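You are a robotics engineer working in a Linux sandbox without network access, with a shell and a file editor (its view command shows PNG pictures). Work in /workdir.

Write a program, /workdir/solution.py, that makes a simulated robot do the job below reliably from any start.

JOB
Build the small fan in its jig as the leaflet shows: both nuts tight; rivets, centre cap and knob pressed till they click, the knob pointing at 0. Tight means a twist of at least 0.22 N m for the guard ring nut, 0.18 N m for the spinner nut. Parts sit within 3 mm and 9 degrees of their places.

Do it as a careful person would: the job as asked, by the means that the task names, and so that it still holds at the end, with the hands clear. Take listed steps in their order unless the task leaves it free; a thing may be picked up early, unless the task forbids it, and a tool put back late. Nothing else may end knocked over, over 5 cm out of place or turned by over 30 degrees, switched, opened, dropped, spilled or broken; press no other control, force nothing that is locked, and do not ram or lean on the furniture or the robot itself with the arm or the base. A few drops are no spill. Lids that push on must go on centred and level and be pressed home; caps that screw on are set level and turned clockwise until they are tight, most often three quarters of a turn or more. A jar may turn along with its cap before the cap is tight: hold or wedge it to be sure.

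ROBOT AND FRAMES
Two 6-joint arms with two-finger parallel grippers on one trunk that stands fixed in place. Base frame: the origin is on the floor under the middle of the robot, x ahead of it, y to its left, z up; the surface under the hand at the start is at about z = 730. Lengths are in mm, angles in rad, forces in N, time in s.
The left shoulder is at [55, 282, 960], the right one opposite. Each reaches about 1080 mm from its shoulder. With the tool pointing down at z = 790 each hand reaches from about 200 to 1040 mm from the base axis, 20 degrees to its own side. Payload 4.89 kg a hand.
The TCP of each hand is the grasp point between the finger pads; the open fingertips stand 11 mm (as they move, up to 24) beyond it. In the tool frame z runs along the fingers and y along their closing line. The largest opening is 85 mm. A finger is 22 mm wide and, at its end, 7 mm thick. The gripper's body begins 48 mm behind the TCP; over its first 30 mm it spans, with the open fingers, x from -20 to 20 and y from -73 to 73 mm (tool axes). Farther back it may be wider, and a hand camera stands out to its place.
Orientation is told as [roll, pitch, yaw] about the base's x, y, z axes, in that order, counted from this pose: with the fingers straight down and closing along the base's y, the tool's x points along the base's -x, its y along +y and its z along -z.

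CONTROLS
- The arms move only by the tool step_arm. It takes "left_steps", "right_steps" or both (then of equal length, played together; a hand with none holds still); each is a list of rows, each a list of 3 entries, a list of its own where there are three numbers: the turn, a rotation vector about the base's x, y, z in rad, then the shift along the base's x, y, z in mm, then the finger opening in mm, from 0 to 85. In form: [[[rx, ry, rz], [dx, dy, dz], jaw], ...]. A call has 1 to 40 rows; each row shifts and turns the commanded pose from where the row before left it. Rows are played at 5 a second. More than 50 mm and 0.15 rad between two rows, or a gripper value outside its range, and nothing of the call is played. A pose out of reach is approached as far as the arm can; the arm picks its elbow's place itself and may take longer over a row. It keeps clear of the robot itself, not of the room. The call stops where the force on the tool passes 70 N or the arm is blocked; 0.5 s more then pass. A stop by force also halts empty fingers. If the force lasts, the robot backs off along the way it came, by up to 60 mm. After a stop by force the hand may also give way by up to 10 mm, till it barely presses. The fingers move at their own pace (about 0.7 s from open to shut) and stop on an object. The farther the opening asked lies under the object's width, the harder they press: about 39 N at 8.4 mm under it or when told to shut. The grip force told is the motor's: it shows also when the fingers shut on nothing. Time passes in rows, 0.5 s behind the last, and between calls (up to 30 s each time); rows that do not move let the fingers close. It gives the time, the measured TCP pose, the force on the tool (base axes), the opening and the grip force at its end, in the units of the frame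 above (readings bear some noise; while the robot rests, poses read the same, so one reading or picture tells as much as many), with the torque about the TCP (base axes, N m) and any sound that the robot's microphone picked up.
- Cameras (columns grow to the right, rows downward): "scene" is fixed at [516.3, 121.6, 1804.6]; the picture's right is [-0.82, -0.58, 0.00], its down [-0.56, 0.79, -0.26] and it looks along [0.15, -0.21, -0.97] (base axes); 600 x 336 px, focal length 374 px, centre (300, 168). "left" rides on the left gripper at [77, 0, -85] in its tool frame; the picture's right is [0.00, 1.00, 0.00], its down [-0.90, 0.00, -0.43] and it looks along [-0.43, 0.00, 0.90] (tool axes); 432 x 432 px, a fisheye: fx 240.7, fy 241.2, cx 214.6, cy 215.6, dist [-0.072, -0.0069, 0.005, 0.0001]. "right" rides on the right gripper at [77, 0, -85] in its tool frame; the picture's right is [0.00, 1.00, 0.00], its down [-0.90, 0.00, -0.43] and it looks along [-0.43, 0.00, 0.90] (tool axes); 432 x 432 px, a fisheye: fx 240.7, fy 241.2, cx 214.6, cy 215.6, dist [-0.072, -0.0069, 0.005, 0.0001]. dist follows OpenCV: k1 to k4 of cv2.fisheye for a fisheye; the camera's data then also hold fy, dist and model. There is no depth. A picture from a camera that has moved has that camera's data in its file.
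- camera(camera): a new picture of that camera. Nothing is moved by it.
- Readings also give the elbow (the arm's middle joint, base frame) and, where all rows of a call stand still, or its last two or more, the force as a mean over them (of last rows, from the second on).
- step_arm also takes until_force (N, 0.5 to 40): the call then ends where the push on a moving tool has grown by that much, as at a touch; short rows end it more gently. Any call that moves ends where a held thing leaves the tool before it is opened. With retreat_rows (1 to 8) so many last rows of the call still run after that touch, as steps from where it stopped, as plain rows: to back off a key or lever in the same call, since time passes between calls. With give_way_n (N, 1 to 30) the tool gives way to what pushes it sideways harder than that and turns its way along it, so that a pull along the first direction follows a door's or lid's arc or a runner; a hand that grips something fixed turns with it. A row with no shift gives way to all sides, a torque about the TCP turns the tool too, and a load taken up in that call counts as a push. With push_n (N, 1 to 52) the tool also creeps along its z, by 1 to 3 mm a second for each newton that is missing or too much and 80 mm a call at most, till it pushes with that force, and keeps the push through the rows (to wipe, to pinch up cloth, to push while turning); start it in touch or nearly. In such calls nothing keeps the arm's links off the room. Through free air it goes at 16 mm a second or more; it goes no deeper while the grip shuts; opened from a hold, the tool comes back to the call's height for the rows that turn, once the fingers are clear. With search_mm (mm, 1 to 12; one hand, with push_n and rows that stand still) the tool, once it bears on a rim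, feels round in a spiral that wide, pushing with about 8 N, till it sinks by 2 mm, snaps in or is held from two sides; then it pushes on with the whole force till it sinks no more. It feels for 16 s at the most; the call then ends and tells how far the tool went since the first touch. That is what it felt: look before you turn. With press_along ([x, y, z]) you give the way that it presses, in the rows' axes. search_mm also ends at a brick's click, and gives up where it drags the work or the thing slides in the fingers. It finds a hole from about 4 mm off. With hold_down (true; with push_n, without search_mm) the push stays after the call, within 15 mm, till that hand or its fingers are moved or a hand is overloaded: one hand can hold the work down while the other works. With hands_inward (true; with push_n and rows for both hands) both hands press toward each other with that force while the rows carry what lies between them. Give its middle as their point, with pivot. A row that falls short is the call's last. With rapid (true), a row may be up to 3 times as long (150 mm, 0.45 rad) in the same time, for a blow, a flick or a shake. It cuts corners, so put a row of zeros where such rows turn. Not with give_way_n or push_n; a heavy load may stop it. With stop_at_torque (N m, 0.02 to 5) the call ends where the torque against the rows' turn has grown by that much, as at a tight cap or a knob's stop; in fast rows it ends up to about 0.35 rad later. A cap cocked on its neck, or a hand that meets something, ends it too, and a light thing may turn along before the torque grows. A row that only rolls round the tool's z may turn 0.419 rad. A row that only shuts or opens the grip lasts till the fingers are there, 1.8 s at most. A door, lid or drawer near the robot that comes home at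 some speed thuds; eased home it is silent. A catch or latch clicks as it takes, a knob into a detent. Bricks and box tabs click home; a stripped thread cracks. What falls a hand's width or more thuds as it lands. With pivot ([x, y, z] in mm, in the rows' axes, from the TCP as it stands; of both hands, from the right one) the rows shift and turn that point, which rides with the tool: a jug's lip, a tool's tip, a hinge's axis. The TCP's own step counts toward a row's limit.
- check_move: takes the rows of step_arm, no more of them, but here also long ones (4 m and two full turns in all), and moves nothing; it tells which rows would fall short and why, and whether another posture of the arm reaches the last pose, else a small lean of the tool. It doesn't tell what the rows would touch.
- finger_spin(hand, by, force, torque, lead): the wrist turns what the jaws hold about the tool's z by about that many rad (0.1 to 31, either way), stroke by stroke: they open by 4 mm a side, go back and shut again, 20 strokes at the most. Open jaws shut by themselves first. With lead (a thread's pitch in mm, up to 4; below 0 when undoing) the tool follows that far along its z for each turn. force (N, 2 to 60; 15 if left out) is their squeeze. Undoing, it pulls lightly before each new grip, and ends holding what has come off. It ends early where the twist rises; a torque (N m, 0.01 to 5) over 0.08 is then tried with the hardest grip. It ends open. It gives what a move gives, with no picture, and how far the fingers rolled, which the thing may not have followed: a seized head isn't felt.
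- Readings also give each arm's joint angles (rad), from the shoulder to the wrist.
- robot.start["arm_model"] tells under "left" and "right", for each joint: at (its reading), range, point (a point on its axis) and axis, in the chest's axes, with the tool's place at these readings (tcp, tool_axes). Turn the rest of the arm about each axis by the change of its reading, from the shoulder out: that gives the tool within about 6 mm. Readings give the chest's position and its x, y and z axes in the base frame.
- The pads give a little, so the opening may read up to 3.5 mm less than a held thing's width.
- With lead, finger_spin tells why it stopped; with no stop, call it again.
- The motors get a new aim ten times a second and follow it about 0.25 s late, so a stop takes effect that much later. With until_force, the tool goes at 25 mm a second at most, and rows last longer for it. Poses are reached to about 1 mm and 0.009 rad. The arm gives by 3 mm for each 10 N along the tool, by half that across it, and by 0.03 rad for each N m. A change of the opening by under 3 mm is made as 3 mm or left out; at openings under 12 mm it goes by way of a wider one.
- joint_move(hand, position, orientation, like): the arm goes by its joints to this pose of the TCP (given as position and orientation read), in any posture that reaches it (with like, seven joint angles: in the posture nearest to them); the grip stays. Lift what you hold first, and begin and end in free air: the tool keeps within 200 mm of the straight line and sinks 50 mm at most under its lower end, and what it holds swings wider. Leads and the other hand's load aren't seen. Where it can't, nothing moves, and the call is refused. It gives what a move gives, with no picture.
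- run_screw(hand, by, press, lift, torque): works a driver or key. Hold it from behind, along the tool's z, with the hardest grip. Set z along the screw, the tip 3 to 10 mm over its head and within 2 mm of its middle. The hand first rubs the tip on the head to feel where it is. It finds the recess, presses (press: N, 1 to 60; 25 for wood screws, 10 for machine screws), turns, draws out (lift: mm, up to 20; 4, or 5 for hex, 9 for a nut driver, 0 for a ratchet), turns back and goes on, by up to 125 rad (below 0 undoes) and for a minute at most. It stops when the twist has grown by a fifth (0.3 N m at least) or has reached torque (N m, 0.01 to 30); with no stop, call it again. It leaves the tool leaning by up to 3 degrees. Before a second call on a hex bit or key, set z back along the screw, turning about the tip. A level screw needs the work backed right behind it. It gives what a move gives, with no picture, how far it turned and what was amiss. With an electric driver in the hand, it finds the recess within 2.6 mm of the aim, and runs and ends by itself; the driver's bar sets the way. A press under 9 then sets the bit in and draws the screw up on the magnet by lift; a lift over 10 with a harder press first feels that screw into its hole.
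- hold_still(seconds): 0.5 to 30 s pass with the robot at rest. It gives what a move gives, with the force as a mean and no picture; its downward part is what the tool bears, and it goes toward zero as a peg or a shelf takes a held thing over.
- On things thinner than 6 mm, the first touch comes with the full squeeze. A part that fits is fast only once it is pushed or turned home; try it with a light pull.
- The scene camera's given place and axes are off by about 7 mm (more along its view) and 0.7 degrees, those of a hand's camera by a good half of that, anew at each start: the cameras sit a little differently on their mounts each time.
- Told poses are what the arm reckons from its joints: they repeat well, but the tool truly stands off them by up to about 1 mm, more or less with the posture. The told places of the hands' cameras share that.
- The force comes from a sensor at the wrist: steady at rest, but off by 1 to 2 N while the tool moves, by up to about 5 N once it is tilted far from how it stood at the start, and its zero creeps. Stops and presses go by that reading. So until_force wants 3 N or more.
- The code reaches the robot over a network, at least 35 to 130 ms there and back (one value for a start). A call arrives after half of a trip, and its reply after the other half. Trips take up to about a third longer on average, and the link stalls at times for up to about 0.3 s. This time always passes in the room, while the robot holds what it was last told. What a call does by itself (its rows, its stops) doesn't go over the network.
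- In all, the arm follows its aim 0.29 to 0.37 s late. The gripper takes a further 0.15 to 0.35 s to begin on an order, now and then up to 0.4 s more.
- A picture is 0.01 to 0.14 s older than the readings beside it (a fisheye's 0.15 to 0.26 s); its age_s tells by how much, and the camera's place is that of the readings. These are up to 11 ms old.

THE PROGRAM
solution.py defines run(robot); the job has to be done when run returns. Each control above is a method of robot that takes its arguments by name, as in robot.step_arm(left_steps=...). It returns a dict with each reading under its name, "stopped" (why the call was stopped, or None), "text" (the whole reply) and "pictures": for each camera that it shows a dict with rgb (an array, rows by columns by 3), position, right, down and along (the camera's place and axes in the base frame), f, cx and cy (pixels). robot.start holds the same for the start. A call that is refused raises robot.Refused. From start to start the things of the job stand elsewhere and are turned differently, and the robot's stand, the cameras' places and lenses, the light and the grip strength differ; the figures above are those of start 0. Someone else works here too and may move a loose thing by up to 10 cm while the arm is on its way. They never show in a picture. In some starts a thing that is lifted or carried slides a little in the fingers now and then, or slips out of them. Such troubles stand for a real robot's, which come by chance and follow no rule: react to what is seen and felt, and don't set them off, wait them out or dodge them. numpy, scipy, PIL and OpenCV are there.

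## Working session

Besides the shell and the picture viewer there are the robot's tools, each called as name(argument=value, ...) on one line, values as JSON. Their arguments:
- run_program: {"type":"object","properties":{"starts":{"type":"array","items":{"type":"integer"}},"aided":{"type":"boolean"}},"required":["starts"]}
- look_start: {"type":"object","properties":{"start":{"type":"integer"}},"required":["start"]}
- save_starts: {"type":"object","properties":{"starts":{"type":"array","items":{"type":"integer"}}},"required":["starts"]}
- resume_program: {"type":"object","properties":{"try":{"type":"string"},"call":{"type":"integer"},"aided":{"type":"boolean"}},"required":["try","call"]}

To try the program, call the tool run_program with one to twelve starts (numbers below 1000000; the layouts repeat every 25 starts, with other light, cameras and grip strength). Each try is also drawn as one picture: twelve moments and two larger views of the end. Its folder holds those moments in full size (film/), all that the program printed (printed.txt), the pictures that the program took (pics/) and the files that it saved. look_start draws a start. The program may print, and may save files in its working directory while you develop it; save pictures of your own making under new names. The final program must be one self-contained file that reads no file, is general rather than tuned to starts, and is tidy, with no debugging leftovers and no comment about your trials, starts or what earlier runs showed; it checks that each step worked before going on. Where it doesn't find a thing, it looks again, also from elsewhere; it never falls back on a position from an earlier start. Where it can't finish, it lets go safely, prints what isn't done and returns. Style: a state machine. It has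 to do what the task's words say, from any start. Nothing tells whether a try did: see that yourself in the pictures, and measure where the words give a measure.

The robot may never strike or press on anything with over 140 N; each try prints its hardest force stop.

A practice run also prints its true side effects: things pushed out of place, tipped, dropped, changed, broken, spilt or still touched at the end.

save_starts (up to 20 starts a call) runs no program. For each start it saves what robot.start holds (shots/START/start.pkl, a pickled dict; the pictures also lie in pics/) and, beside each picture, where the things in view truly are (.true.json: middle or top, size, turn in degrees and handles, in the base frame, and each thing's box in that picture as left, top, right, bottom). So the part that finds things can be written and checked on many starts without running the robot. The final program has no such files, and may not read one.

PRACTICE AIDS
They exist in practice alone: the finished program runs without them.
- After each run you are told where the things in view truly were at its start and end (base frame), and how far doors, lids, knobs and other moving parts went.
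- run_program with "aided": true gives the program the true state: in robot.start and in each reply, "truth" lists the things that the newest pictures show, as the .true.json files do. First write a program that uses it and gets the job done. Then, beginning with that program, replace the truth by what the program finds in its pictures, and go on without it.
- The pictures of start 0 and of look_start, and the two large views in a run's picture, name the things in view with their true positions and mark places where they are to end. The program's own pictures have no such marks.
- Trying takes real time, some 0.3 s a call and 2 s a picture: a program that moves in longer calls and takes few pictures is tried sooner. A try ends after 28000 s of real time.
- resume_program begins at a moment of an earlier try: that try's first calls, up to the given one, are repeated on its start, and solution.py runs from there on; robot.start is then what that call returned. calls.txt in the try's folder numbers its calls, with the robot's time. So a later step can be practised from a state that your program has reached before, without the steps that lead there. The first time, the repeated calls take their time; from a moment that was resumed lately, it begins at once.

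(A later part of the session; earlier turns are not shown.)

```bash
cd /workdir; ls; wc -l src/*.py dev/*.py; cat build.sh; cat src/a_base.py src/b_arm.py
```

```text
build.sh
dev
pics
runs
shots
solution.py
src
start0
tmp
   94 src/a_base.py
  128 src/b_arm.py
  250 src/c_vision.py
   77 src/d_jig.py
  298 src/e_parts.py
   45 src/f_find.py
  126 src/g_cell.py
   16 dev/e1.py
   22 dev/e2.py
   18 dev/e3.py
   12 dev/e4.py
   17 dev/e5.py
   16 dev/e6.py
   27 dev/e7.py
   46 dev/e8.py
   24 dev/e9.py
   22 dev/edge.py
   41 dev/geo.py
   65 dev/harness.py
   14 dev/mont.py
   31 dev/mv.py
   54 dev/off.py
   23 dev/view.py
 1466 total
#!/bin/bash
# build.sh [dev file]: without one, the plain program
cd /workdir
if [ -n "$1" ]; then cat src/*.py dev/harness.py $1 > solution.py; else cat src/*.py > solution.py; fi
python3 - <<'P'
import ast,builtins,symtable
s=open('/workdir/solution.py').read(); t=symtable.symtable(s,'s','exec')
known={x.get_name() for x in t.get_symbols() if x.is_assigned() or x.is_imported() or x.is_namespace()}|set(dir(builtins))
def walk(t):
    for x in t.get_symbols():
        if x.is_global() and x.is_referenced() and x.get_name() not in known: print('UNDEFINED',x.get_name(),'in',t.get_name())
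    for c in t.get_children(): walk(c)
walk(t); print('built',s.count('\n'),'lines')
P
"""Build the small fan in its jig.

Lengths are in mm, angles in rad.  Poses are 4 x 4 matrices.  The jig frame has its origin on the
motor's axis at the height of the table top, with x pointing from the dial to the motor.
"""
from collections import namedtuple
from copy import copy
from functools import lru_cache

import cv2
import numpy as np
from scipy.ndimage import map_coordinates, maximum_filter
from scipy.spatial.transform import Rotation

UP = np.array([0.0, 0.0, 1.0])
DOWN_AXES = np.diag([-1.0, 1.0, -1.0])


class Setback(Exception):
    """A step did not work this time; it may be tried again."""


# ---------------------------------------------------------------- poses

def turn(vector):
    return Rotation.from_rotvec(vector).as_matrix()


def pose(position=(0, 0, 0), axes=None, yaw=0.0):
    T = np.eye(4)
    T[:3, :3] = turn([0, 0, yaw]) if axes is None else axes
    T[:3, 3] = position
    return T


def tool_pose(position, yaw=0.0, lean=0.0, roll=0.0):
    """Fingers down, then leaning forward (away from the hand's camera), then turned by yaw."""
    return pose(position, Rotation.from_euler("xyz", [roll, -lean, yaw]).as_matrix() @ DOWN_AXES)


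def tool_angles(T):
    roll, pitch, yaw = Rotation.from_matrix(T[:3, :3] @ DOWN_AXES).as_euler("xyz")
    return np.array([yaw, -pitch, roll])


def inverse(T):
    return pose(-T[:3, :3].T @ T[:3, 3], T[:3, :3].T)


def apply(T, points):
    return np.asarray(points, float) @ T[:3, :3].T + T[:3, 3]


def shifted(T, by):
    return pose(T[:3, 3] + by, T[:3, :3])


def raised(T, height):
    return shifted(T, UP * height)


def nudged(T, step):
    """T moved in its own frame by three lengths and three turns."""
    return T @ pose(step[:3], turn(step[3:]))


def difference(A, B):
    """The shift and the turn, in base axes, that lead from A to B."""
    return B[:3, 3] - A[:3, 3], Rotation.from_matrix(B[:3, :3] @ A[:3, :3].T).as_rotvec()


def distance(A, B):
    return float(np.linalg.norm(A[:3, 3] - B[:3, 3]))


def yaw_of(T):
    return float(np.arctan2(T[1, 0] - T[0, 1], T[0, 0] + T[1, 1]))


def tilt_of(T):
    return float(np.arccos(np.clip(T[2, 2], -1, 1)))


def wrap(angle, period=2 * np.pi):
    return (angle + period / 2) % period - period / 2


def unit(v):
    return v / (np.linalg.norm(v, axis=-1, keepdims=True) + 1e-12)


def heading(angle):
    return np.stack([np.cos(angle), np.sin(angle), 0 * np.asarray(angle, float)], -1)


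# ---------------------------------------------------------------- the arms

CAMERA_PLACE = np.array([77.0, 0.0, -85.0])
OPEN = 85.0


def fingertip(opening):
    """How far the fingertips stand beyond the TCP; they advance as the linkage closes."""
    swing = (opening / 2 - 4.9) / 57.1
    return 11.0 + 0.93 * (57.1 * np.sqrt(1 - swing ** 2) - 43.0)


@lru_cache(maxsize=None)
def hull(opening):
    """Points on the lower outside of the gripper and its camera, in the tool frame."""
    tip, half = fingertip(opening), opening / 2
    sections = [(11, half, tip), (11, half + 7, tip), (11, half + 13, tip - 18), (14, half + 24, tip - 36),
                (20, half + 31, -48), (20, 68, -72), *((20, y, -48) for y in np.arange(0, half + 20, 14))]
    points = [(x * a, y * b, z) for x, y, z in sections for a in (-1, 0, 1) for b in (-1, 1)]
    around = heading(np.arange(16) * np.pi / 8)
    body = [around * radius + UP * z for radius, z in ((30, -72), (40, -80), (42, -110), (46, -140), (46, -170))]
    box = np.array([(a, b, c) for a in (-20, 0, 20) for b in (-18, 0, 18) for c in (-20, 14)])
    return np.vstack([points, *body, CAMERA_PLACE + box])


class Reach:
    """Closed-form reach of one arm in its usual posture, from the robot's arm model."""

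    def __init__(self, model, chest):
        points, axes = np.array(model["point"]) + chest, np.array(model["axis"])
        tcp, side = np.array(model["tcp"]) + chest, axes[1]

        def span(a, b):
            return np.linalg.norm(np.cross(b - a, side))

        self.base = points[0]
        self.length = span(points[1], points[3]) + span(points[3], points[4])
        self.neck = abs((points[6] - points[5]) @ axes[5])
        self.hand = abs((tcp - points[5]) @ axes[6])
        self.offset = (points[6] - points[0]) @ side
        self.roll_limit = model["range"][6][1] - 0.12

    def solve(self, T):
        """Spare reach, spare room in front of the trunk, the last joint's angle, the wrist's joints."""
        x, z = T[:3, 0], T[:3, 2]
        centre = T[:3, 3] - self.hand * z
        flat = (centre - self.base)[:2]
        bearing = np.arctan2(flat[1], flat[0]) - np.arcsin(
            np.clip(self.offset / np.linalg.norm(flat), -1, 1))
        ahead, side = heading(bearing), heading(bearing + np.pi / 2)
        axis = unit(np.cross(z, side))
        wrist = centre - self.neck * axis
        out, high = (wrist - self.base) @ ahead, wrist[2] - self.base[2]
        roll = np.arctan2(np.cross(axis, -x) @ -z, axis @ -x)
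        return self.length - np.hypot(out, high), out - 215.0, roll, np.array([centre, wrist])

    def spare(self, T):
        """How far the pose lies inside the arm's limits; below zero it is out of reach."""
        stretch, room, roll, _ = self.solve(T)
        return min(stretch, room, 200.0 * (self.roll_limit - abs(roll)))


class Hand:
    """One arm with its gripper and camera."""

    def __init__(self, robot, name, start):
        self.robot, self.name = robot, name
        self.side = 1 if name == "left" else -1
        self.reach = Reach(start["arm_model"][name], np.array(start["chest position"]))
        self.mount = np.zeros(6)
        self.jaw = OPEN
        self.read(start)
        self.aim = self.at

    def read(self, reply):
        roll, pitch, yaw = reply[self.name + "_orientation"]
        self.at = tool_pose(reply[self.name + "_position"], yaw, -pitch, roll)
        self.force = np.array(reply[self.name + "_wrist_force"])
        self.torque = np.array(reply[self.name + "_torque"])
        self.width = reply[self.name + "_grip_width"]
        self.stopped, self.text = reply["stopped"], reply["text"]

    def play(self, path, rest=0, **options):
        """Play the poses as rows, then `rest` still rows.  True if nothing stopped the hand."""
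        path = list(path)
        path += [path[-1] if path else self.aim] * rest
        for first in range(0, len(path), 40):
            rows = []
            for T in path[first:first + 40]:
                shift, rotation = difference(self.aim, T)
                shift, rotation = shift.round(1), rotation.round(3)
                rows.append([rotation.tolist(), shift.tolist(), float(self.jaw)])
                self.aim = pose(self.aim[:3, 3] + shift, turn(rotation) @ self.aim[:3, :3])
            self.read(self.robot.step_arm(**{self.name + "_steps": rows}, **options))
            short = "out of reach" in self.text
            if self.stopped or short or "push_n" in options:
                self.aim = self.at
            if self.stopped or short:
                return False
        return True

    def line(self, goal, stride=30.0, start=None):
        start = self.aim if start is None else start
        shift, rotation = difference(start, goal)
        count = int(max(1, np.ceil(np.linalg.norm(shift) / stride), np.ceil(np.linalg.norm(rotation) / 0.12)))
        return [pose(start[:3, 3] + shift * k / count, turn(rotation * k / count) @ start[:3, :3])
                for k in range(1, count + 1)]

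    def move(self, goal, stride=30.0, rest=0, **options):
        return self.play(self.line(goal, stride), rest, **options)

    def grip(self, opening):
        self.jaw = float(np.clip(opening, 0.0, OPEN))
        self.play([], rest=1)

    def settle(self, goal, tolerance=0.45):
        """Take out what the arm's dead band leaves, by short hops that end on a corrected aim."""
        for _ in range(4):
            shift, rotation = difference(self.at, goal)
            if np.linalg.norm(shift[:2]) < tolerance and np.linalg.norm(rotation) < 0.007:
                return
            hop = pose(goal[:3, 3] + UP * 2.5, turn([0, 0, 0.02]) @ goal[:3, :3])
            self.play([hop, hop, goal], rest=1)

    def picture(self):
        return View(self.robot.camera(camera=self.name)["pictures"][self.name], self)
```

```bash
cd /workdir; cat src/c_vision.py src/d_jig.py
```

```text
# ---------------------------------------------------------------- pictures and edge fitting

Edge = namedtuple("Edge", "feature points outward along")
LEAST_STEP = {"light": 0.18, "dark": 0.18, "green": 0.07, "grey": 0.09, "lime": 0.07, "black": 0.2, "any": 0.1}


class View:
    """A fisheye picture with the pose of its camera and of the tool that carries it."""

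    def __init__(self, picture, hand):
        self.rgb = picture["rgb"]
        self.focal = np.array([picture["f"], picture["fy"]])
        self.centre = np.array([picture["cx"], picture["cy"]])
        self.dist = np.array(picture["dist"])
        left, _, right = np.linalg.svd(np.array([picture["right"], picture["down"], picture["along"]]).T)
        self.told = pose(picture["position"], left @ right)
        self.place(nudged(self.told, hand.mount))
        self.tool, self.opening = hand.at, hand.width
        colour = cv2.GaussianBlur(self.rgb.astype(np.float32), (0, 0), 0.6) + 6
        r, g, b = colour.transpose(2, 0, 1)
        total = r + g + b
        self.features = {"light": np.log(total), "dark": -np.log(total), "grey": 3 * (b - r) / total,
                         "green": 3 * (g - (r + b) / 2) / total, "lime": 3 * (g - r) / total,
                         "black": -np.log(np.maximum(1.8 * r - b, 0.4 * r))}
        self.free = self.unhidden()

    def place(self, camera):
        self.camera, self.eye = camera, camera[:3, 3]

    def project(self, points, camera=None):
        camera = self.camera if camera is None else camera
        q = (np.asarray(points, float) - camera[:3, 3]) @ camera[:3, :3]
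        off = np.hypot(q[..., 0], q[..., 1]) + 1e-9
        angle = np.arctan2(off, q[..., 2])
        bent = angle * (1 + angle ** 2 * np.polyval(self.dist[::-1], np.minimum(angle, 1.4) ** 2))
        return q[..., :2] * (bent / off)[..., None] * self.focal + self.centre

    def unhidden(self):
        """1 where the picture shows the room: inside the lens's circle and not behind the fingers."""
        height, width = self.rgb.shape[:2]
        free = np.zeros((height, width), np.uint8)
        cv2.circle(free, tuple(int(v) for v in self.centre), 232, 1, -1)
        tip, half = fingertip(self.opening), self.opening / 2
        blocks = [[(x, s * y, z) for x in (-deep, deep) for y in ys for z in zs]
                  for s in (-1, 1) for deep, ys, zs in (
                      (12, (half - 0.5, half + 8.5), (tip + 0.5, tip - 38)),
                      (11, (half + 2, half + 15), (tip - 16, tip - 38)),
                      (15, (half + 2, half + 25), (tip - 34, tip - 60)),
                      (20, (0, half + 33), (-52, -84)))]
        for block in blocks:
            self.blot(free, apply(self.tool, block))
        return cv2.erode(free, np.ones((5, 5), np.uint8), borderValue=0)

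    def blot(self, free, points):
        outline = cv2.convexHull(self.project(points).astype(np.float32))
        cv2.fillConvexPoly(free, np.round(outline).astype(np.int32), 0)

    def past(self, points):
        """This view, without what is hidden behind the body that the points span."""
        view, free = copy(self), np.ones_like(self.free)
        self.blot(free, points)
        view.free = self.free & cv2.erode(free, np.ones((5, 5), np.uint8))
        return view

    def sample(self, feature, pixels):
        return map_coordinates(self.features[feature], [pixels[..., 1], pixels[..., 0]], order=1, mode="nearest")

    def fall(self, feature, inner, outer):
        """How much the feature falls from the inner pixels to the outer; "any" is any change of colour."""
        if feature != "any":
            return self.sample(feature, inner) - self.sample(feature, outer)
        return np.sqrt(sum((weight * self.fall(name, inner, outer)) ** 2
                           for name, weight in (("light", 0.6), ("grey", 1.0), ("green", 1.0))))

    def shows(self, pixels):
        return map_coordinates(self.free, [pixels[..., 1], pixels[..., 0]], order=0, cval=0) > 0

    def normals(self, T, edge):
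        """The edge's pixels, and unit vectors across it that point to the outside."""
        pixels = self.project(apply(T, edge.points))
        along = unit(self.project(apply(T, edge.points + 0.1 * edge.along)) - pixels)
        across = along[:, ::-1] * [1, -1]
        outward = self.project(apply(T, edge.points + 0.1 * edge.outward)) - pixels
        return pixels, across * np.sign(np.sum(across * outward, 1))[:, None]

    def seek(self, T, edge, reach, offset=0.0):
        """Where the feature falls most steeply across the edge, within reach pixels of it."""
        pixels, across = self.normals(T, edge)
        pixels = pixels + offset
        steps = np.arange(-reach - 1, reach + 1.01, 0.25)
        scan = pixels[:, None] + steps[:, None] * across[:, None]
        fall, steps = self.fall(edge.feature, scan[:, :-6], scan[:, 6:]), steps[3:-3]
        best = np.argmax(fall * np.exp(-0.5 * (steps / (1.5 * reach)) ** 2), 1)
        peak = fall[np.arange(len(best)), best]
        weight = np.clip(fall - 0.6 * peak[:, None], 0, None) * (np.abs(steps - steps[best][:, None]) <= 1.5)
        found = pixels + across * (weight @ steps / (weight.sum(1) + 1e-9))[:, None]
        seen = self.shows(pixels) & self.shows(found)
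        good = seen & (peak > LEAST_STEP[edge.feature]) & (best > 0) & (best < len(steps) - 1)
        return found, across, good, seen

    def response(self, T, edges, offsets):
        """How well the picture bears out the edges (0 to 1), for each of the pixel offsets."""
        total, count = np.zeros(len(offsets)), 0
        for edge in edges:
            pixels, across = self.normals(T, edge)
            at = pixels[None] + offsets[:, None]
            fall = self.fall(edge.feature, at - 1.2 * across, at + 1.2 * across)
            total += (np.clip(fall / (3 * LEAST_STEP[edge.feature]), -0.3, 1) * self.shows(at)).sum(1)
            count += self.shows(pixels).sum()
        return total / max(count, 12)

    def best_offset(self, T, edges, reach, stride=1.0):
        """The shift in the picture that suits the edges best, and how well."""
        steps = np.arange(-reach, reach + 0.1, stride)
        offsets = np.stack(np.meshgrid(steps, steps), -1).reshape(-1, 2)
        scores = self.response(T, edges, offsets)
        return offsets[np.argmax(scores)], scores.max()

    def plan(self, T, half, cell, features):
        """The features on the plane z = 0 of T as square maps (first index x), and where they are seen."""
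        steps = np.arange(-half, half + 0.01, cell)
        x, y = np.meshgrid(steps, steps, indexing="ij")
        points = apply(T, np.stack([x, y, 0 * x], -1))
        pixels = self.project(points)
        return [self.sample(name, pixels) for name in features], self.shows(pixels), points


def circle(feature, centre, radius, count, inward=False):
    """A level circle whose inside (or, with inward, whose outside) is rich in the feature."""
    angles = (np.arange(count) + 0.5) * 2 * np.pi / count
    radial = heading(angles)
    return Edge(feature, centre + radius * radial, -radial if inward else radial, heading(angles + np.pi / 2))


def segment(feature, start, end, outward, count):
    start, end = np.array(start, float), np.array(end, float)
    share = (np.arange(count)[:, None] + 0.5) / count
    return Edge(feature, start + share * (end - start), np.tile(np.array(outward, float), (count, 1)),
                np.tile(unit(end - start), (count, 1)))


def polygon(feature, corners, spacing, closed=True):
    """The sides of a nearly level polygon that is rich in the feature; corners run anticlockwise."""
    corners = np.array(corners, float)
    sides = list(zip(corners, np.roll(corners, -1, 0)))
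    return [segment(feature, a, b, np.cross(unit(b - a), UP), max(1, round(np.linalg.norm(b - a) / spacing)))
            for a, b in (sides if closed else sides[:-1])]


def subset(edge, keep):
    return Edge(edge.feature, edge.points[keep], edge.outward[keep], edge.along[keep])


def joined(edges):
    """One edge for each feature."""
    names = sorted({edge.feature for edge in edges if len(edge.points)})
    return [Edge(name, *(np.vstack([edge[k] for edge in edges if edge.feature == name]) for k in (1, 2, 3)))
            for name in names]


def repeated(edges, times):
    """The edges at each of `times` equal turns about z."""
    turns = [turn([0, 0, 2 * np.pi * k / times]) for k in range(times)]
    return [Edge(edge.feature, *(part @ R.T for part in edge[1:])) for R in turns for edge in edges]


def drum(feature, radius, bottom, top, eye, count=48):
    """The outline of an upright cylinder as seen from the eye."""
    edges = []
    for z, face_seen in ((top, eye[2] > top), (bottom, eye[2] < bottom)):
        rim = circle(feature, UP * z, radius, count)
        wall_seen = np.sum(rim.outward * (eye - rim.points), 1) > 0
        outward = rim.outward if face_seen else rim.outward * 0 + UP * np.sign(z - (top + bottom) / 2)
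        edges.append(subset(rim._replace(outward=outward), wall_seen != face_seen))
    away = np.hypot(eye[0], eye[1])
    if away > 1.5 * radius:
        for sign in (-1, 1):
            side = heading(np.arctan2(eye[1], eye[0]) + sign * np.arccos(radius / away))
            points = max(2, int(count * (top - bottom) / (2 * np.pi * radius) * away / np.linalg.norm(eye)))
            edges.append(segment(feature, side * radius + UP * bottom, side * radius + UP * top, side, points))
    return edges


def beside(edges, eye, radius, bottom, top):
    """The parts of the edges that are seen neither before nor behind an upright cylinder."""
    kept = []
    for edge in edges:
        ray = edge.points - eye
        limits = np.sort((np.array([bottom, top]) - eye[2]) / (ray[:, 2:] + 1e-9), 1)
        nearest = np.clip(-(ray[:, :2] @ eye[:2]) / (np.sum(ray[:, :2] ** 2, 1) + 1e-9), *limits.T)
        kept.append(subset(edge, np.linalg.norm(eye[:2] + nearest[:, None] * ray[:, :2], axis=1) > radius))
    return kept


def solve(misses, sigma, start, scale):
    """Robust Gauss-Newton: the parameters that make the misses (pixels) small, given their priors."""
    x, sigma = np.array(start, float), np.asarray(sigma, float)
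    for _ in range(3):
        miss = misses(x)
        slope = np.stack([(misses(x + 1e-3 * step) - miss) / 1e-3 for step in np.diag(sigma)], 1)
        weight = 1 / (1 + (miss / scale) ** 2) / 0.6 ** 2
        normal = slope.T @ (slope * weight[:, None]) + np.eye(len(x))
        x = x - sigma * np.linalg.solve(normal, slope.T @ (weight * miss) + x / sigma)
    return x


def fit(views, shape, guess, sigma, reaches=(4, 3, 2, 1.5), search=0, about=None):
    """The pose near the guess at which the shape's edges lie on those of the views, and the share that does.

    shape(eye) gives the edges that are seen from a place in the shape's frame.  sigma tells how far
    the pose may differ from the guess, along and about the axes of the pose `about` (else its own).
    With search, each view is first scanned that many pixels around the guess.
    """
    about = guess if about is None else about
    inner, x, share = inverse(about) @ guess, np.zeros(6), 0.0
    for number, reach in enumerate(reaches):
        T, sought, seen_count = nudged(about, x) @ inner, [], 0
        for view in views:
            edges = joined(shape(apply(inverse(T), view.eye)))
            offset = view.best_offset(T, edges, search)[0] if search and number == 0 else 0.0
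            for edge in edges:
                found, across, good, seen = view.seek(T, edge, reach, offset)
                sought.append((view, edge.points[good], found[good], across[good]))
                seen_count += seen.sum()

        def misses(step):
            moved = nudged(about, step) @ inner
            return np.concatenate([np.sum((view.project(apply(moved, points)) - found) * across, 1)
                                   for view, points, found, across in sought])

        if sum(len(item[1]) for item in sought) < 8:
            return T, 0.0
        x = solve(misses, sigma, x, 0.3 * (reach + (search if number == 0 else 0)))
        share = np.sum(np.abs(misses(x)) < 0.9) / max(seen_count, 20)
    return nudged(about, x) @ inner, float(share)


def disc_mean(image, radius, inner=-1.0):
    """The mean of the map over a disc (or ring) around each cell; radii are in cells."""
    steps = np.arange(-int(radius), int(radius) + 1)
    away = np.hypot(*np.meshgrid(steps, steps))
    kernel = ((away <= radius) & (away > inner)).astype(np.float32)
    return cv2.filter2D(image.astype(np.float32), -1, kernel / kernel.sum(), borderType=cv2.BORDER_CONSTANT)


def peaks(score, spacing, least, most=4):
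    cells = np.argwhere((score == maximum_filter(score, spacing)) & (score > least))
    return sorted(map(tuple, cells), key=lambda cell: -score[cell])[:most]


# ---------------------------------------------------------------- the jig

BOARD_TOP, BOARD_X, BOARD_Y = 9.0, (-225.0, 115.0), 400.0
TABLE_FRONT, WALL_Y = -262.0, -600.0
MOTOR_TOP, MOTOR_RADIUS = 83.0, 43.3
DIAL, DIAL_RADIUS = np.array([-168.0, 0.0, 45.7]), 32.2
POST_TOP, POST_CIRCLE = 125.0, 121.5
POST_ANGLES = np.pi / 4 + np.arange(4) * np.pi / 2
RACK_TOP = 23.0
RACK_HOLES = [(x, y) for x in (-149.5, -194.5) for y in (-335.0, -378.0)]
HOLDERS = [(-211.5, -105.5 - 78.0 * k, 17.5) for k in range(3)]
# What is fixed, as boxes (x from, x to, y from, y to, top) and as rings (x, y, inner, outer radius, top).
FIXED_BOXES = np.array([(*BOARD_X, -BOARD_Y, BOARD_Y, BOARD_TOP), (-208, -136, -393, -320, RACK_TOP),
                        *((x - 8, x + 15, y - 8, y + 8, 26) for x, y, _ in HOLDERS),
                        (-180, -156, -60, 60, 26), (-14, 14, -60, 60, 28), (170, 900, -900, 900, 110),
                        (230, 900, -900, 900, 300), (-900, 900, -900, WALL_Y, 2000)])
FIXED_RINGS = np.array([(0, 0, 0, 46, MOTOR_TOP + 1), (0, 0, 28, 33, 89), (0, 0, 0, 12, 99), (0, 0, 0, 8, 116),
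                        (0, 0, 0, 3, 130), (-60, 0, 0, 22, 50), (-100, 0, 0, 36, 48), (-135, 0, 0, 42, 46),
                        (-168, 0, 0, 44, 46), (-168, 0, 0, 3, 58),
                        *((*(POST_CIRCLE * heading(a)[:2]), 0, 10, POST_TOP) for a in POST_ANGLES)])


def jig_shape(eye):
    holes = [circle("dark", heading(a) * POST_CIRCLE + UP * POST_TOP, 4.9, 12) for a in POST_ANGLES]
    return [circle("grey", UP * MOTOR_TOP, MOTOR_RADIUS, 48), circle("green", DIAL, DIAL_RADIUS, 48), *holes]


def spot_jig(view, table):
    """The jig's pose from one picture: a green dial in a white base, and the motor's face beside it."""
    middle = view.eye + [110, 0, 0]
    (green, grey), seen, points = view.plan(pose([*middle[:2], table + DIAL[2]]), 330, 3.0, ("lime", "grey"))
    pale = np.clip(grey + 0.45, 0, 0.3) / 0.3 * seen
    leafy = np.clip(green / 0.15, 0, 1) * seen
    score = disc_mean(leafy, 9) * disc_mean(pale * (1 - leafy), 14, 11.5)
    best = (0.0, None)
    for cell in peaks(score, 15, 0.15):
        guesses = [pose([*points[cell][:2], table], yaw=yaw) @ pose(-DIAL * [1, 1, 0])
                   for yaw in np.arange(-0.6, 0.61, 0.03)]
        guess = max(guesses, key=lambda T: view.response(T, jig_shape(None), np.zeros((1, 2)))[0])
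        T, share = fit([view], jig_shape, guess, [10, 10, 8, 0.01, 0.01, 0.05], (6, 4, 3, 2), search=5)
        best = max(best, (share, T), key=lambda item: item[0])
    return best[1] if best[0] > 0.45 else None


def calibrate(views_by_hand, jig):
    """Each camera's true seat on its hand, and the jig's pose, from pictures taken at different turns."""
    edges = joined(jig_shape(None))
    views = [(k, view) for k, group in enumerate(views_by_hand) for view in group]
    mount_sigma, jitter_sigma = [5, 5, 5, 0.01, 0.01, 0.01], [0.2, 0.2, 0.2, 0.0005, 0.0005, 0.0005]
    hands = len(views_by_hand)
    sigma = np.r_[[20, 20, 10, 1e-4, 1e-4, 0.05], mount_sigma * hands, jitter_sigma * len(views)]
    x = np.zeros(len(sigma))

    def cameras(x):
        steps = x[6:].reshape(-1, 6)
        return [nudged(view.told, steps[k] + steps[hands + n]) for n, (k, view) in enumerate(views)]

    for number, reach in enumerate((5, 4, 3, 2, 1.5)):
        T, sought = nudged(jig, x[:6]), []
        for n, ((_, view), camera) in enumerate(zip(views, cameras(x))):
            view.place(camera)
            offset = view.best_offset(T, edges, 18)[0] if number == 0 else 0.0
            for edge in edges:
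                found, across, good, _ = view.seek(T, edge, reach, offset)
                sought.append((n, edge.points[good], found[good], across[good]))

        def misses(x):
            T, placed = nudged(jig, x[:6]), cameras(x)
            return np.concatenate([np.sum((views[n][1].project(apply(T, points), placed[n]) - found) * across, 1)
                                   for n, points, found, across in sought])

        x = solve(misses, sigma, x, 6.0 if number == 0 else 0.3 * reach)
    borne_out = np.sum(np.abs(misses(x)) < 0.7) / (len(views) * sum(len(edge.points) for edge in edges))
    T = nudged(jig, x[:6])
    return x[6:6 + 6 * hands].reshape(-1, 6), pose(T[:3, 3], yaw=yaw_of(T)), borne_out
```

```bash
cd /workdir; cat src/e_parts.py src/f_find.py
```

```text
# ---------------------------------------------------------------- the parts

Grasp = namedtuple("Grasp", "cost tool width")


def pinch(point, yaw, lean, width, side=0.0):
    """The tool's pose with the point on the line of its fingertips, that far to the camera's side."""
    return tool_pose(point, yaw, lean) @ pose([-side, 0, -fingertip(width)])


class Part:
    """A round part that is held by its sides.  Its frame lies in the middle of its underside."""

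    folds = 0            # it looks the same after each of so many turns; 0 for any turn
    middle = np.zeros(3)
    leans = (0.0, 0.1, -0.1, 0.2, -0.2, 0.3, -0.3)
    viewing = 150.0      # how far the camera keeps from it for a close look
    play = 0.06          # how far it may turn about the tool's axis as the fingers shut

    def __init__(self, name, colour, radius, height, width, lowest):
        self.name, self.colour, self.radius, self.height = name, colour, radius, height
        self.width, self.lowest = width, lowest

    def outline(self, eye):
        return drum(self.colour, self.radius, 0, self.height, eye)

    def marks(self, eye):
        """The edges that tell how it is turned."""
        return []

    def shape(self, eye):
        return self.outline(eye) + self.marks(eye)

    def pattern(self, mean):
        """How much each spot of a plan view looks like it; mean(colour, outer, inner) is a ring's mean."""
        return mean(self.colour, 0.85 * self.radius) - mean(self.colour, self.radius + 9, self.radius + 4)

    def plane(self):
        """The height at which the pattern is looked for."""
        return self.height

    def body(self):
        """Points that span it."""
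        rim = heading(np.arange(12) * np.pi / 6) * self.radius
        return np.vstack([rim, rim + UP * self.height])

    def stack(self, P):
        """The room that it takes, as upright rings."""
        centre = apply(P, UP * self.height / 2)
        radius = self.radius + self.height / 2 * np.sin(tilt_of(P))
        return [(*centre[:2], 0, radius, apply(P, self.body())[:, 2].max())]

    def turns(self, P):
        count = self.folds or 24
        return [P @ pose(yaw=2 * np.pi * k / count) for k in range(count)]

    def grasps(self, P):
        yaws = np.arange(0, 2 * np.pi / self.folds - 0.01, np.pi / 12) if self.folds else [0.0]
        return [Grasp(abs(lean), pinch(UP * (self.lowest + (11 - abs(20 * lean)) * np.sin(abs(lean))),
                                       yaw, lean, self.width, 20 * lean), self.width)
                for lean in self.leans for yaw in yaws]

    def guesses(self, cell, spot):
        """How it may lie, seen at the spot: flat, or sloping from the board's edge down to the table."""
        x, y, _ = apply(inverse(cell.jig), spot)
        poses = [cell.in_jig([x, y, cell.level(x, y)])]
        for outward, beyond in ((np.pi, BOARD_X[0] - x), (0.0, x - BOARD_X[1]), (np.pi / 2, y - BOARD_Y),
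                                (-np.pi / 2, -BOARD_Y - y)):
            if -4 < beyond < self.radius + 8:
                slope = min(0.5, 12 / self.radius - 0.15)
                top = pose([x, y, self.radius * np.sin(slope) + self.height * np.cos(slope)],
                           turn(heading(outward + np.pi / 2) * slope))
                poses.append(cell.jig @ top @ pose(-UP * self.height))
        return poses


class RingNut(Part):
    def outline(self, eye):
        return drum(self.colour, self.radius, 0, self.height, eye, 32) + [
            circle(self.colour, UP * self.height, 12.6, 32, inward=True)]

    def pattern(self, mean):
        return mean("grey", 19, 14) - np.maximum(mean("grey", 7), mean("grey", 31, 26))


class Hub(Part):
    folds = 3

    def marks(self, eye):
        z = self.height
        slot = polygon("dark", [(19, 5.25, z), (10.3, 5.25, z), (10.3, -5.25, z), (19, -5.25, z)], 2.5, False)
        bore = segment("dark", (4.4, -6, z), (4.4, 6, z), (1, 0, 0), 6)
        return repeated([*slot, bore], 3)

    def pattern(self, mean):
        return super().pattern(mean) * np.clip((mean("light", 23, 19) - mean("light", 18)) / 0.12, 0, 1)


class Cap(Part):
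    def pattern(self, mean):
        return super().pattern(mean) * np.clip(2 - (mean("light", 22, 19) - mean("light", 18)) / 0.08, 0, 1)


class Spinner(Part):
    def outline(self, eye):
        return (beside(drum("grey", self.radius, 0, 2.5, eye), eye, 16.0, 2.5, self.height)
                + beside(drum("grey", 15.7, 2.5, self.height, eye, 36), eye, self.radius + 0.5, 0, 2.5))

    def pattern(self, mean):
        return np.minimum(mean("grey", 8), mean("grey", 19, 15)) - mean("grey", 31, 26)

    def plane(self):
        return 8.0


class Knob(Part):
    folds = 1

    def outline(self, eye):
        return drum("grey", 15.2, 0, self.height, eye, 40)

    def marks(self, eye):
        return polygon("light", [(-1.3, -4.3, self.height), (13, 0, self.height), (-1.3, 4.3, self.height)], 1.5)

    def pattern(self, mean):
        return mean("grey", 12) - mean("grey", 23, 18)


class Guard(Part):
    """The basket and the grille: each has a rim with four tabs."""

    folds = 4
    viewing = 240.0
    tab_reach, hole_circle = 132.0, 120.6

    def tabs(self):
        return heading(POST_ANGLES) * self.hole_circle

    def body(self):
        rings = [heading(np.arange(24) * np.pi / 12) * radius + UP * z for radius, z in self.underside]
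        return np.vstack([*rings, heading(POST_ANGLES) * self.tab_reach + UP * self.tab_floor])

    def stack(self, P):
        base = P[2, 3] + self.radius * np.sin(tilt_of(P))
        return ([(*P[:2, 3], inner, outer, base + top) for inner, outer, top in self.profile]
                + [(*tab[:2], 0, 14, base + self.tab_top) for tab in apply(P, self.tabs())])

    def tab_edges(self, colour, half, z):
        corners = [(self.radius + 3, -half, z), (self.tab_reach, -half, z), (self.tab_reach, half, z),
                   (self.radius + 3, half, z)]
        edges = [*polygon(colour, corners, 5, False),
                 circle("any", np.array([self.hole_circle, 0, self.tab_floor]), 3.3, 8, inward=True)]
        R = turn(UP * np.pi / 4)
        return repeated([Edge(edge.feature, *(part @ R.T for part in edge[1:])) for edge in edges], 4)

    def guesses(self, cell, spot):
        return [pose([*spot[:2], cell.jig[2, 3] + BOARD_TOP])]


class Basket(Guard):
    play = 0.01
    tab_floor, tab_top = 44.0, 50.0
    underside = ((43, 0), (80, 10), (110, 33))
    profile = ((0, 46, 3), (46, 75, 12), (75, 95, 26), (95, 110, 45))

    def outline(self, eye):
        rim = circle("grey", UP * 45, self.radius, 60)
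        return [subset(rim, np.sum(rim.outward * (eye - rim.points), 1) < 0),
                circle("any", UP * 3, 13.0, 20, inward=True), circle("grey", UP * 3, 43.0, 24)]

    def marks(self, eye):
        pins = repeated([circle("any", np.array([30.5, 0, 3]), 3.0, 6, inward=True)], 4)
        return pins + self.tab_edges("grey", 13.0, 47.0)

    def pattern(self, mean):
        return mean("grey", 40, 17) - np.maximum(mean("grey", 8), mean("grey", 100, 70))

    def plane(self):
        return 3.0

    def grasps(self, P):
        return [Grasp(abs(lean) + abs(angle), pinch(heading(angle) * 108 + UP * 35, angle + flip, lean, 3.0), 3.0)
                for lean in (0.0, 0.15, -0.15) for angle in (0.0, np.pi / 12, -np.pi / 12)
                for flip in (np.pi / 2, -np.pi / 2)]


class Grille(Guard):
    tab_floor, tab_top = 3.0, 3.0
    underside = ((110, 0),)
    profile = ((0, 21, 43), (21, 80, 26), (80, 97, 21), (97, 104, 15), (104, 110, 9))

    def outline(self, eye):
        return drum("green", self.radius, 0, 8.5, eye, 72) + [circle("any", UP * self.height, 20.0, 24)]

    def marks(self, eye):
        return self.tab_edges("green", 8.8, 2.0)

    def pattern(self, mean):
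        return np.minimum(mean("grey", 16), 2.5 * mean("grey", 70, 45)) - 0.7 * mean("grey", 70, 45)


class Blade(Part):
    """Its frame lies under the middle of its foot, with x along the rib."""

    folds = 1
    middle = np.array([53.0, 0.0, 0.0])
    viewing = 140.0
    play = 0.01

    def plate(self):
        half = np.array([28.0, 28.4, 31.3, 31.9, 29.5, 27.4, 26.8, 27.9])
        points = self.middle + heading(np.radians(np.arange(-140, 141, 20))) * np.r_[half[:0:-1], half][:, None]
        return points + UP * (4.5 + 0.29 * points[:, 1:2])

    def foot(self, eye):
        """The foot's top with the root of the rib, and those upright edges that stand against the background."""
        z = self.height
        corners = [(4, 1.4, z), (4, 5, z), (-4, 5, z), (-4, -5, z), (4, -5, z), (4, -1.4, z)]
        edges = polygon("any", corners, 1.2, False)
        edges += [segment("any", (5, s * 1.4, z), (14, s * 1.4, z), (0, s, 0), 5) for s in (-1, 1)]
        if eye[0] < -20 and abs(eye[1]) < 15:
            edges += [segment("lime", (-4, s * 5, 3), (-4, s * 5, z), (0, s, 0), 4) for s in (-1, 1)]
        return edges

    def outline(self, eye):
        return self.foot(eye) + polygon("green", self.plate(), 4, False)

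    def pattern(self, mean):
        return mean("green", 24) - mean("green", 40, 35)

    def plane(self):
        return 13.0

    def body(self):
        return np.vstack([self.plate(), [(-4, y, z) for y in (-5, 5) for z in (0, self.height)]])

    def stack(self, P):
        top = apply(P, self.body())[:, 2].max()
        return [(*apply(P, [x, 0, 8])[:2], 0, radius, top) for x, radius in ((0, 7), (14, 8), (32, 19), (53, 30))]

    def grasps(self, P):
        return [Grasp(abs(lean), pinch([22, 0, self.lowest + 7 * np.sin(abs(lean))], 0, lean, self.width), self.width)
                for lean in (0.0, 0.08, 0.16, 0.24)]

    def guesses(self, cell, spot):
        held = [cell.in_jig(place) for place in HOLDERS]
        near = [P for P in held if np.linalg.norm((apply(P, self.middle) - spot)[:2]) < 14]
        loose = pose([*spot[:2], cell.jig[2, 3] + BOARD_TOP + 2])
        return near or [loose @ pose(yaw=yaw) @ pose(-self.middle) for yaw in np.arange(0, 2 * np.pi, 0.12)]


class Rivet(Part):
    """Its frame lies at the tip of its shank, with z toward the head."""

    middle = np.array([0.0, 0.0, 17.0])
    viewing = 135.0
    play = 0.02

    def outline(self, eye):
        shank = [edge for edge in drum("black", 2.9, 3.5, 12, eye, 16) if np.ptp(np.r_[edge.points[:, 2], 3.5]) < 8.4]
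        tip = drum("black", 1.6, 0, 0.5, eye, 8)[1:2]
        return (beside(drum("black", 7.0, 12, 24, eye, 28), eye, 3.2, 0, 12)
                + beside(shank[2:] + tip, eye, 7.6, 11.5, 24.5))

    def pattern(self, mean):
        return np.clip((mean("black", 6) - mean("black", 18, 13)) / 0.9, 0, 1) * np.clip(2 * mean("grey", 6), 0, 1)

    def plane(self):
        return 9.0

    def body(self):
        rim = heading(np.arange(8) * np.pi / 4)
        return np.vstack([rim * radius + UP * z for radius, z in ((2, 0), (7, 12), (7, 24))])

    def stack(self, P):
        head, shank = apply(P, [UP * 18, UP * 5])
        lying = np.sin(tilt_of(P))
        return [(*head[:2], 0, 7 + 2 * lying, head[2] + 7), (*shank[:2], 0, 3 + 2 * lying, shank[2] + 5)]

    def guesses(self, cell, spot):
        x, y, _ = apply(inverse(cell.jig), spot)
        poses = [cell.in_jig([*hole, RACK_TOP - 12]) for hole in RACK_HOLES if np.hypot(x - hole[0], y - hole[1]) < 14]
        for level in {cell.level(x + dx, y + dy) for dx in (-6, 6) for dy in (-6, 6)}:
            for yaw, tilt in [(0.0, np.pi), *((yaw, np.pi / 2) for yaw in np.arange(24) * np.pi / 12)]:
                poses.append(cell.in_jig([x, y, level + 7], yaw) @ pose(axes=turn([0, tilt, 0])) @ pose(-self.middle))
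        return poses


BASKET = Basket("basket", "grey", 109.3, 50.0, 3.0, 35.0)
RING_NUT = RingNut("guard ring nut", "grey", 21.2, 14.0, 42.5, 5.0)
HUB = Hub("hub", "green", 24.5, 18.0, 49.0, 6.0)
BLADE = Blade("blade", "green", 30.0, 14.5, 2.8, 9.6)
SPINNER = Spinner("spinner nut", "grey", 21.0, 21.0, 31.0, 7.0)
GRILLE = Grille("grille", "green", 109.3, 43.0, 40.0, 31.0)
RIVET = Rivet("rivet", "black", 7.0, 24.0, 14.0, 16.0)
CAP = Cap("centre cap", "green", 24.5, 16.0, 49.0, 4.0)
KNOB = Knob("knob", "grey", 16.0, 16.0, 32.0, 4.0)

# ---------------------------------------------------------------- finding the parts

def spots(cell, view, part, least=0.3):
    """The places in the view that look like the part, best first."""
    size, names = (1.5 if part is RIVET else 2.0 if part.radius < 50 else 3.0), ("grey", "green", "light", "black")
    centre = [*(view.eye + view.camera[:3, 2] * 120)[:2], cell.jig[2, 3] + BOARD_TOP + part.plane()]
    maps, seen, points = view.plan(pose(centre), min(330.0, 1.15 * (view.eye[2] - centre[2])), size, names)
    x, y, _ = np.moveaxis(apply(inverse(cell.jig), points), -1, 0)
    on_table = (x > TABLE_FRONT) & (x < 260) & (np.abs(y) < -WALL_Y - 10)
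    maps = dict(zip(names, maps))
    if np.sum(seen & on_table) < 100:
        return []
    for name, low, high in (("grey", 0.12, 0.36), ("green", 0.1, 0.3)):
        wood = np.percentile(maps[name][seen & on_table & (maps["green"] < 0.25)], 30)
        maps[name] = np.clip((maps[name] - wood - low) / (high - low), 0, 1)

    def mean(name, outer, inner=-size):
        known = seen & (on_table | (inner < 0))
        cover = disc_mean(known, outer / size, inner / size)
        return disc_mean(maps[name] * known, outer / size, inner / size) / np.maximum(cover, 1e-3)

    score = part.pattern(mean) * (disc_mean(seen, min(part.radius, 40) / size) > 0.85) * (x > TABLE_FRONT - 12)
    return [points[k] for k in peaks(score, int(1.5 * min(part.radius, 40) / size), least, 10)]


def locate(views, part, guesses, search):
    """The part's pose that the views bear out best, starting from the guesses, and how well they do."""
    def promise(P):
        return sum(view.best_offset(P, joined(part.outline(apply(inverse(P), view.eye))), search, 2.0)[1]
                   for view in views)

    loose = [8, 8, 8, 0.2, 0.2, 0.3] if len(views) > 1 else [8, 8, 1.5, 0.04, 0.04, 0.1]
    if isinstance(part, Guard):
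        loose = np.multiply(loose, [2, 2, 1, 0.2, 0.2, 1])
    best = (None, 0.0)
    for guess in sorted(guesses, key=promise, reverse=True)[:3]:
        about = pose(apply(guess, part.middle))
        P, share = fit(views, part.outline, guess, loose, (5, 4, 3, 2, 1.5), search, about)
        if part.marks(views[0].eye):
            P = max((P @ pose(yaw=yaw) for yaw in np.arange(0, 2 * np.pi / part.folds, min(0.07, 2.5 / part.radius))),
                    key=lambda T: sum(view.best_offset(T, joined(part.marks(view.eye)), 0)[1] for view in views))
            P, share = fit(views, part.shape, P, loose, (3, 2, 1.5))
        best = max(best, (P, share), key=lambda item: item[1])
    return best
```

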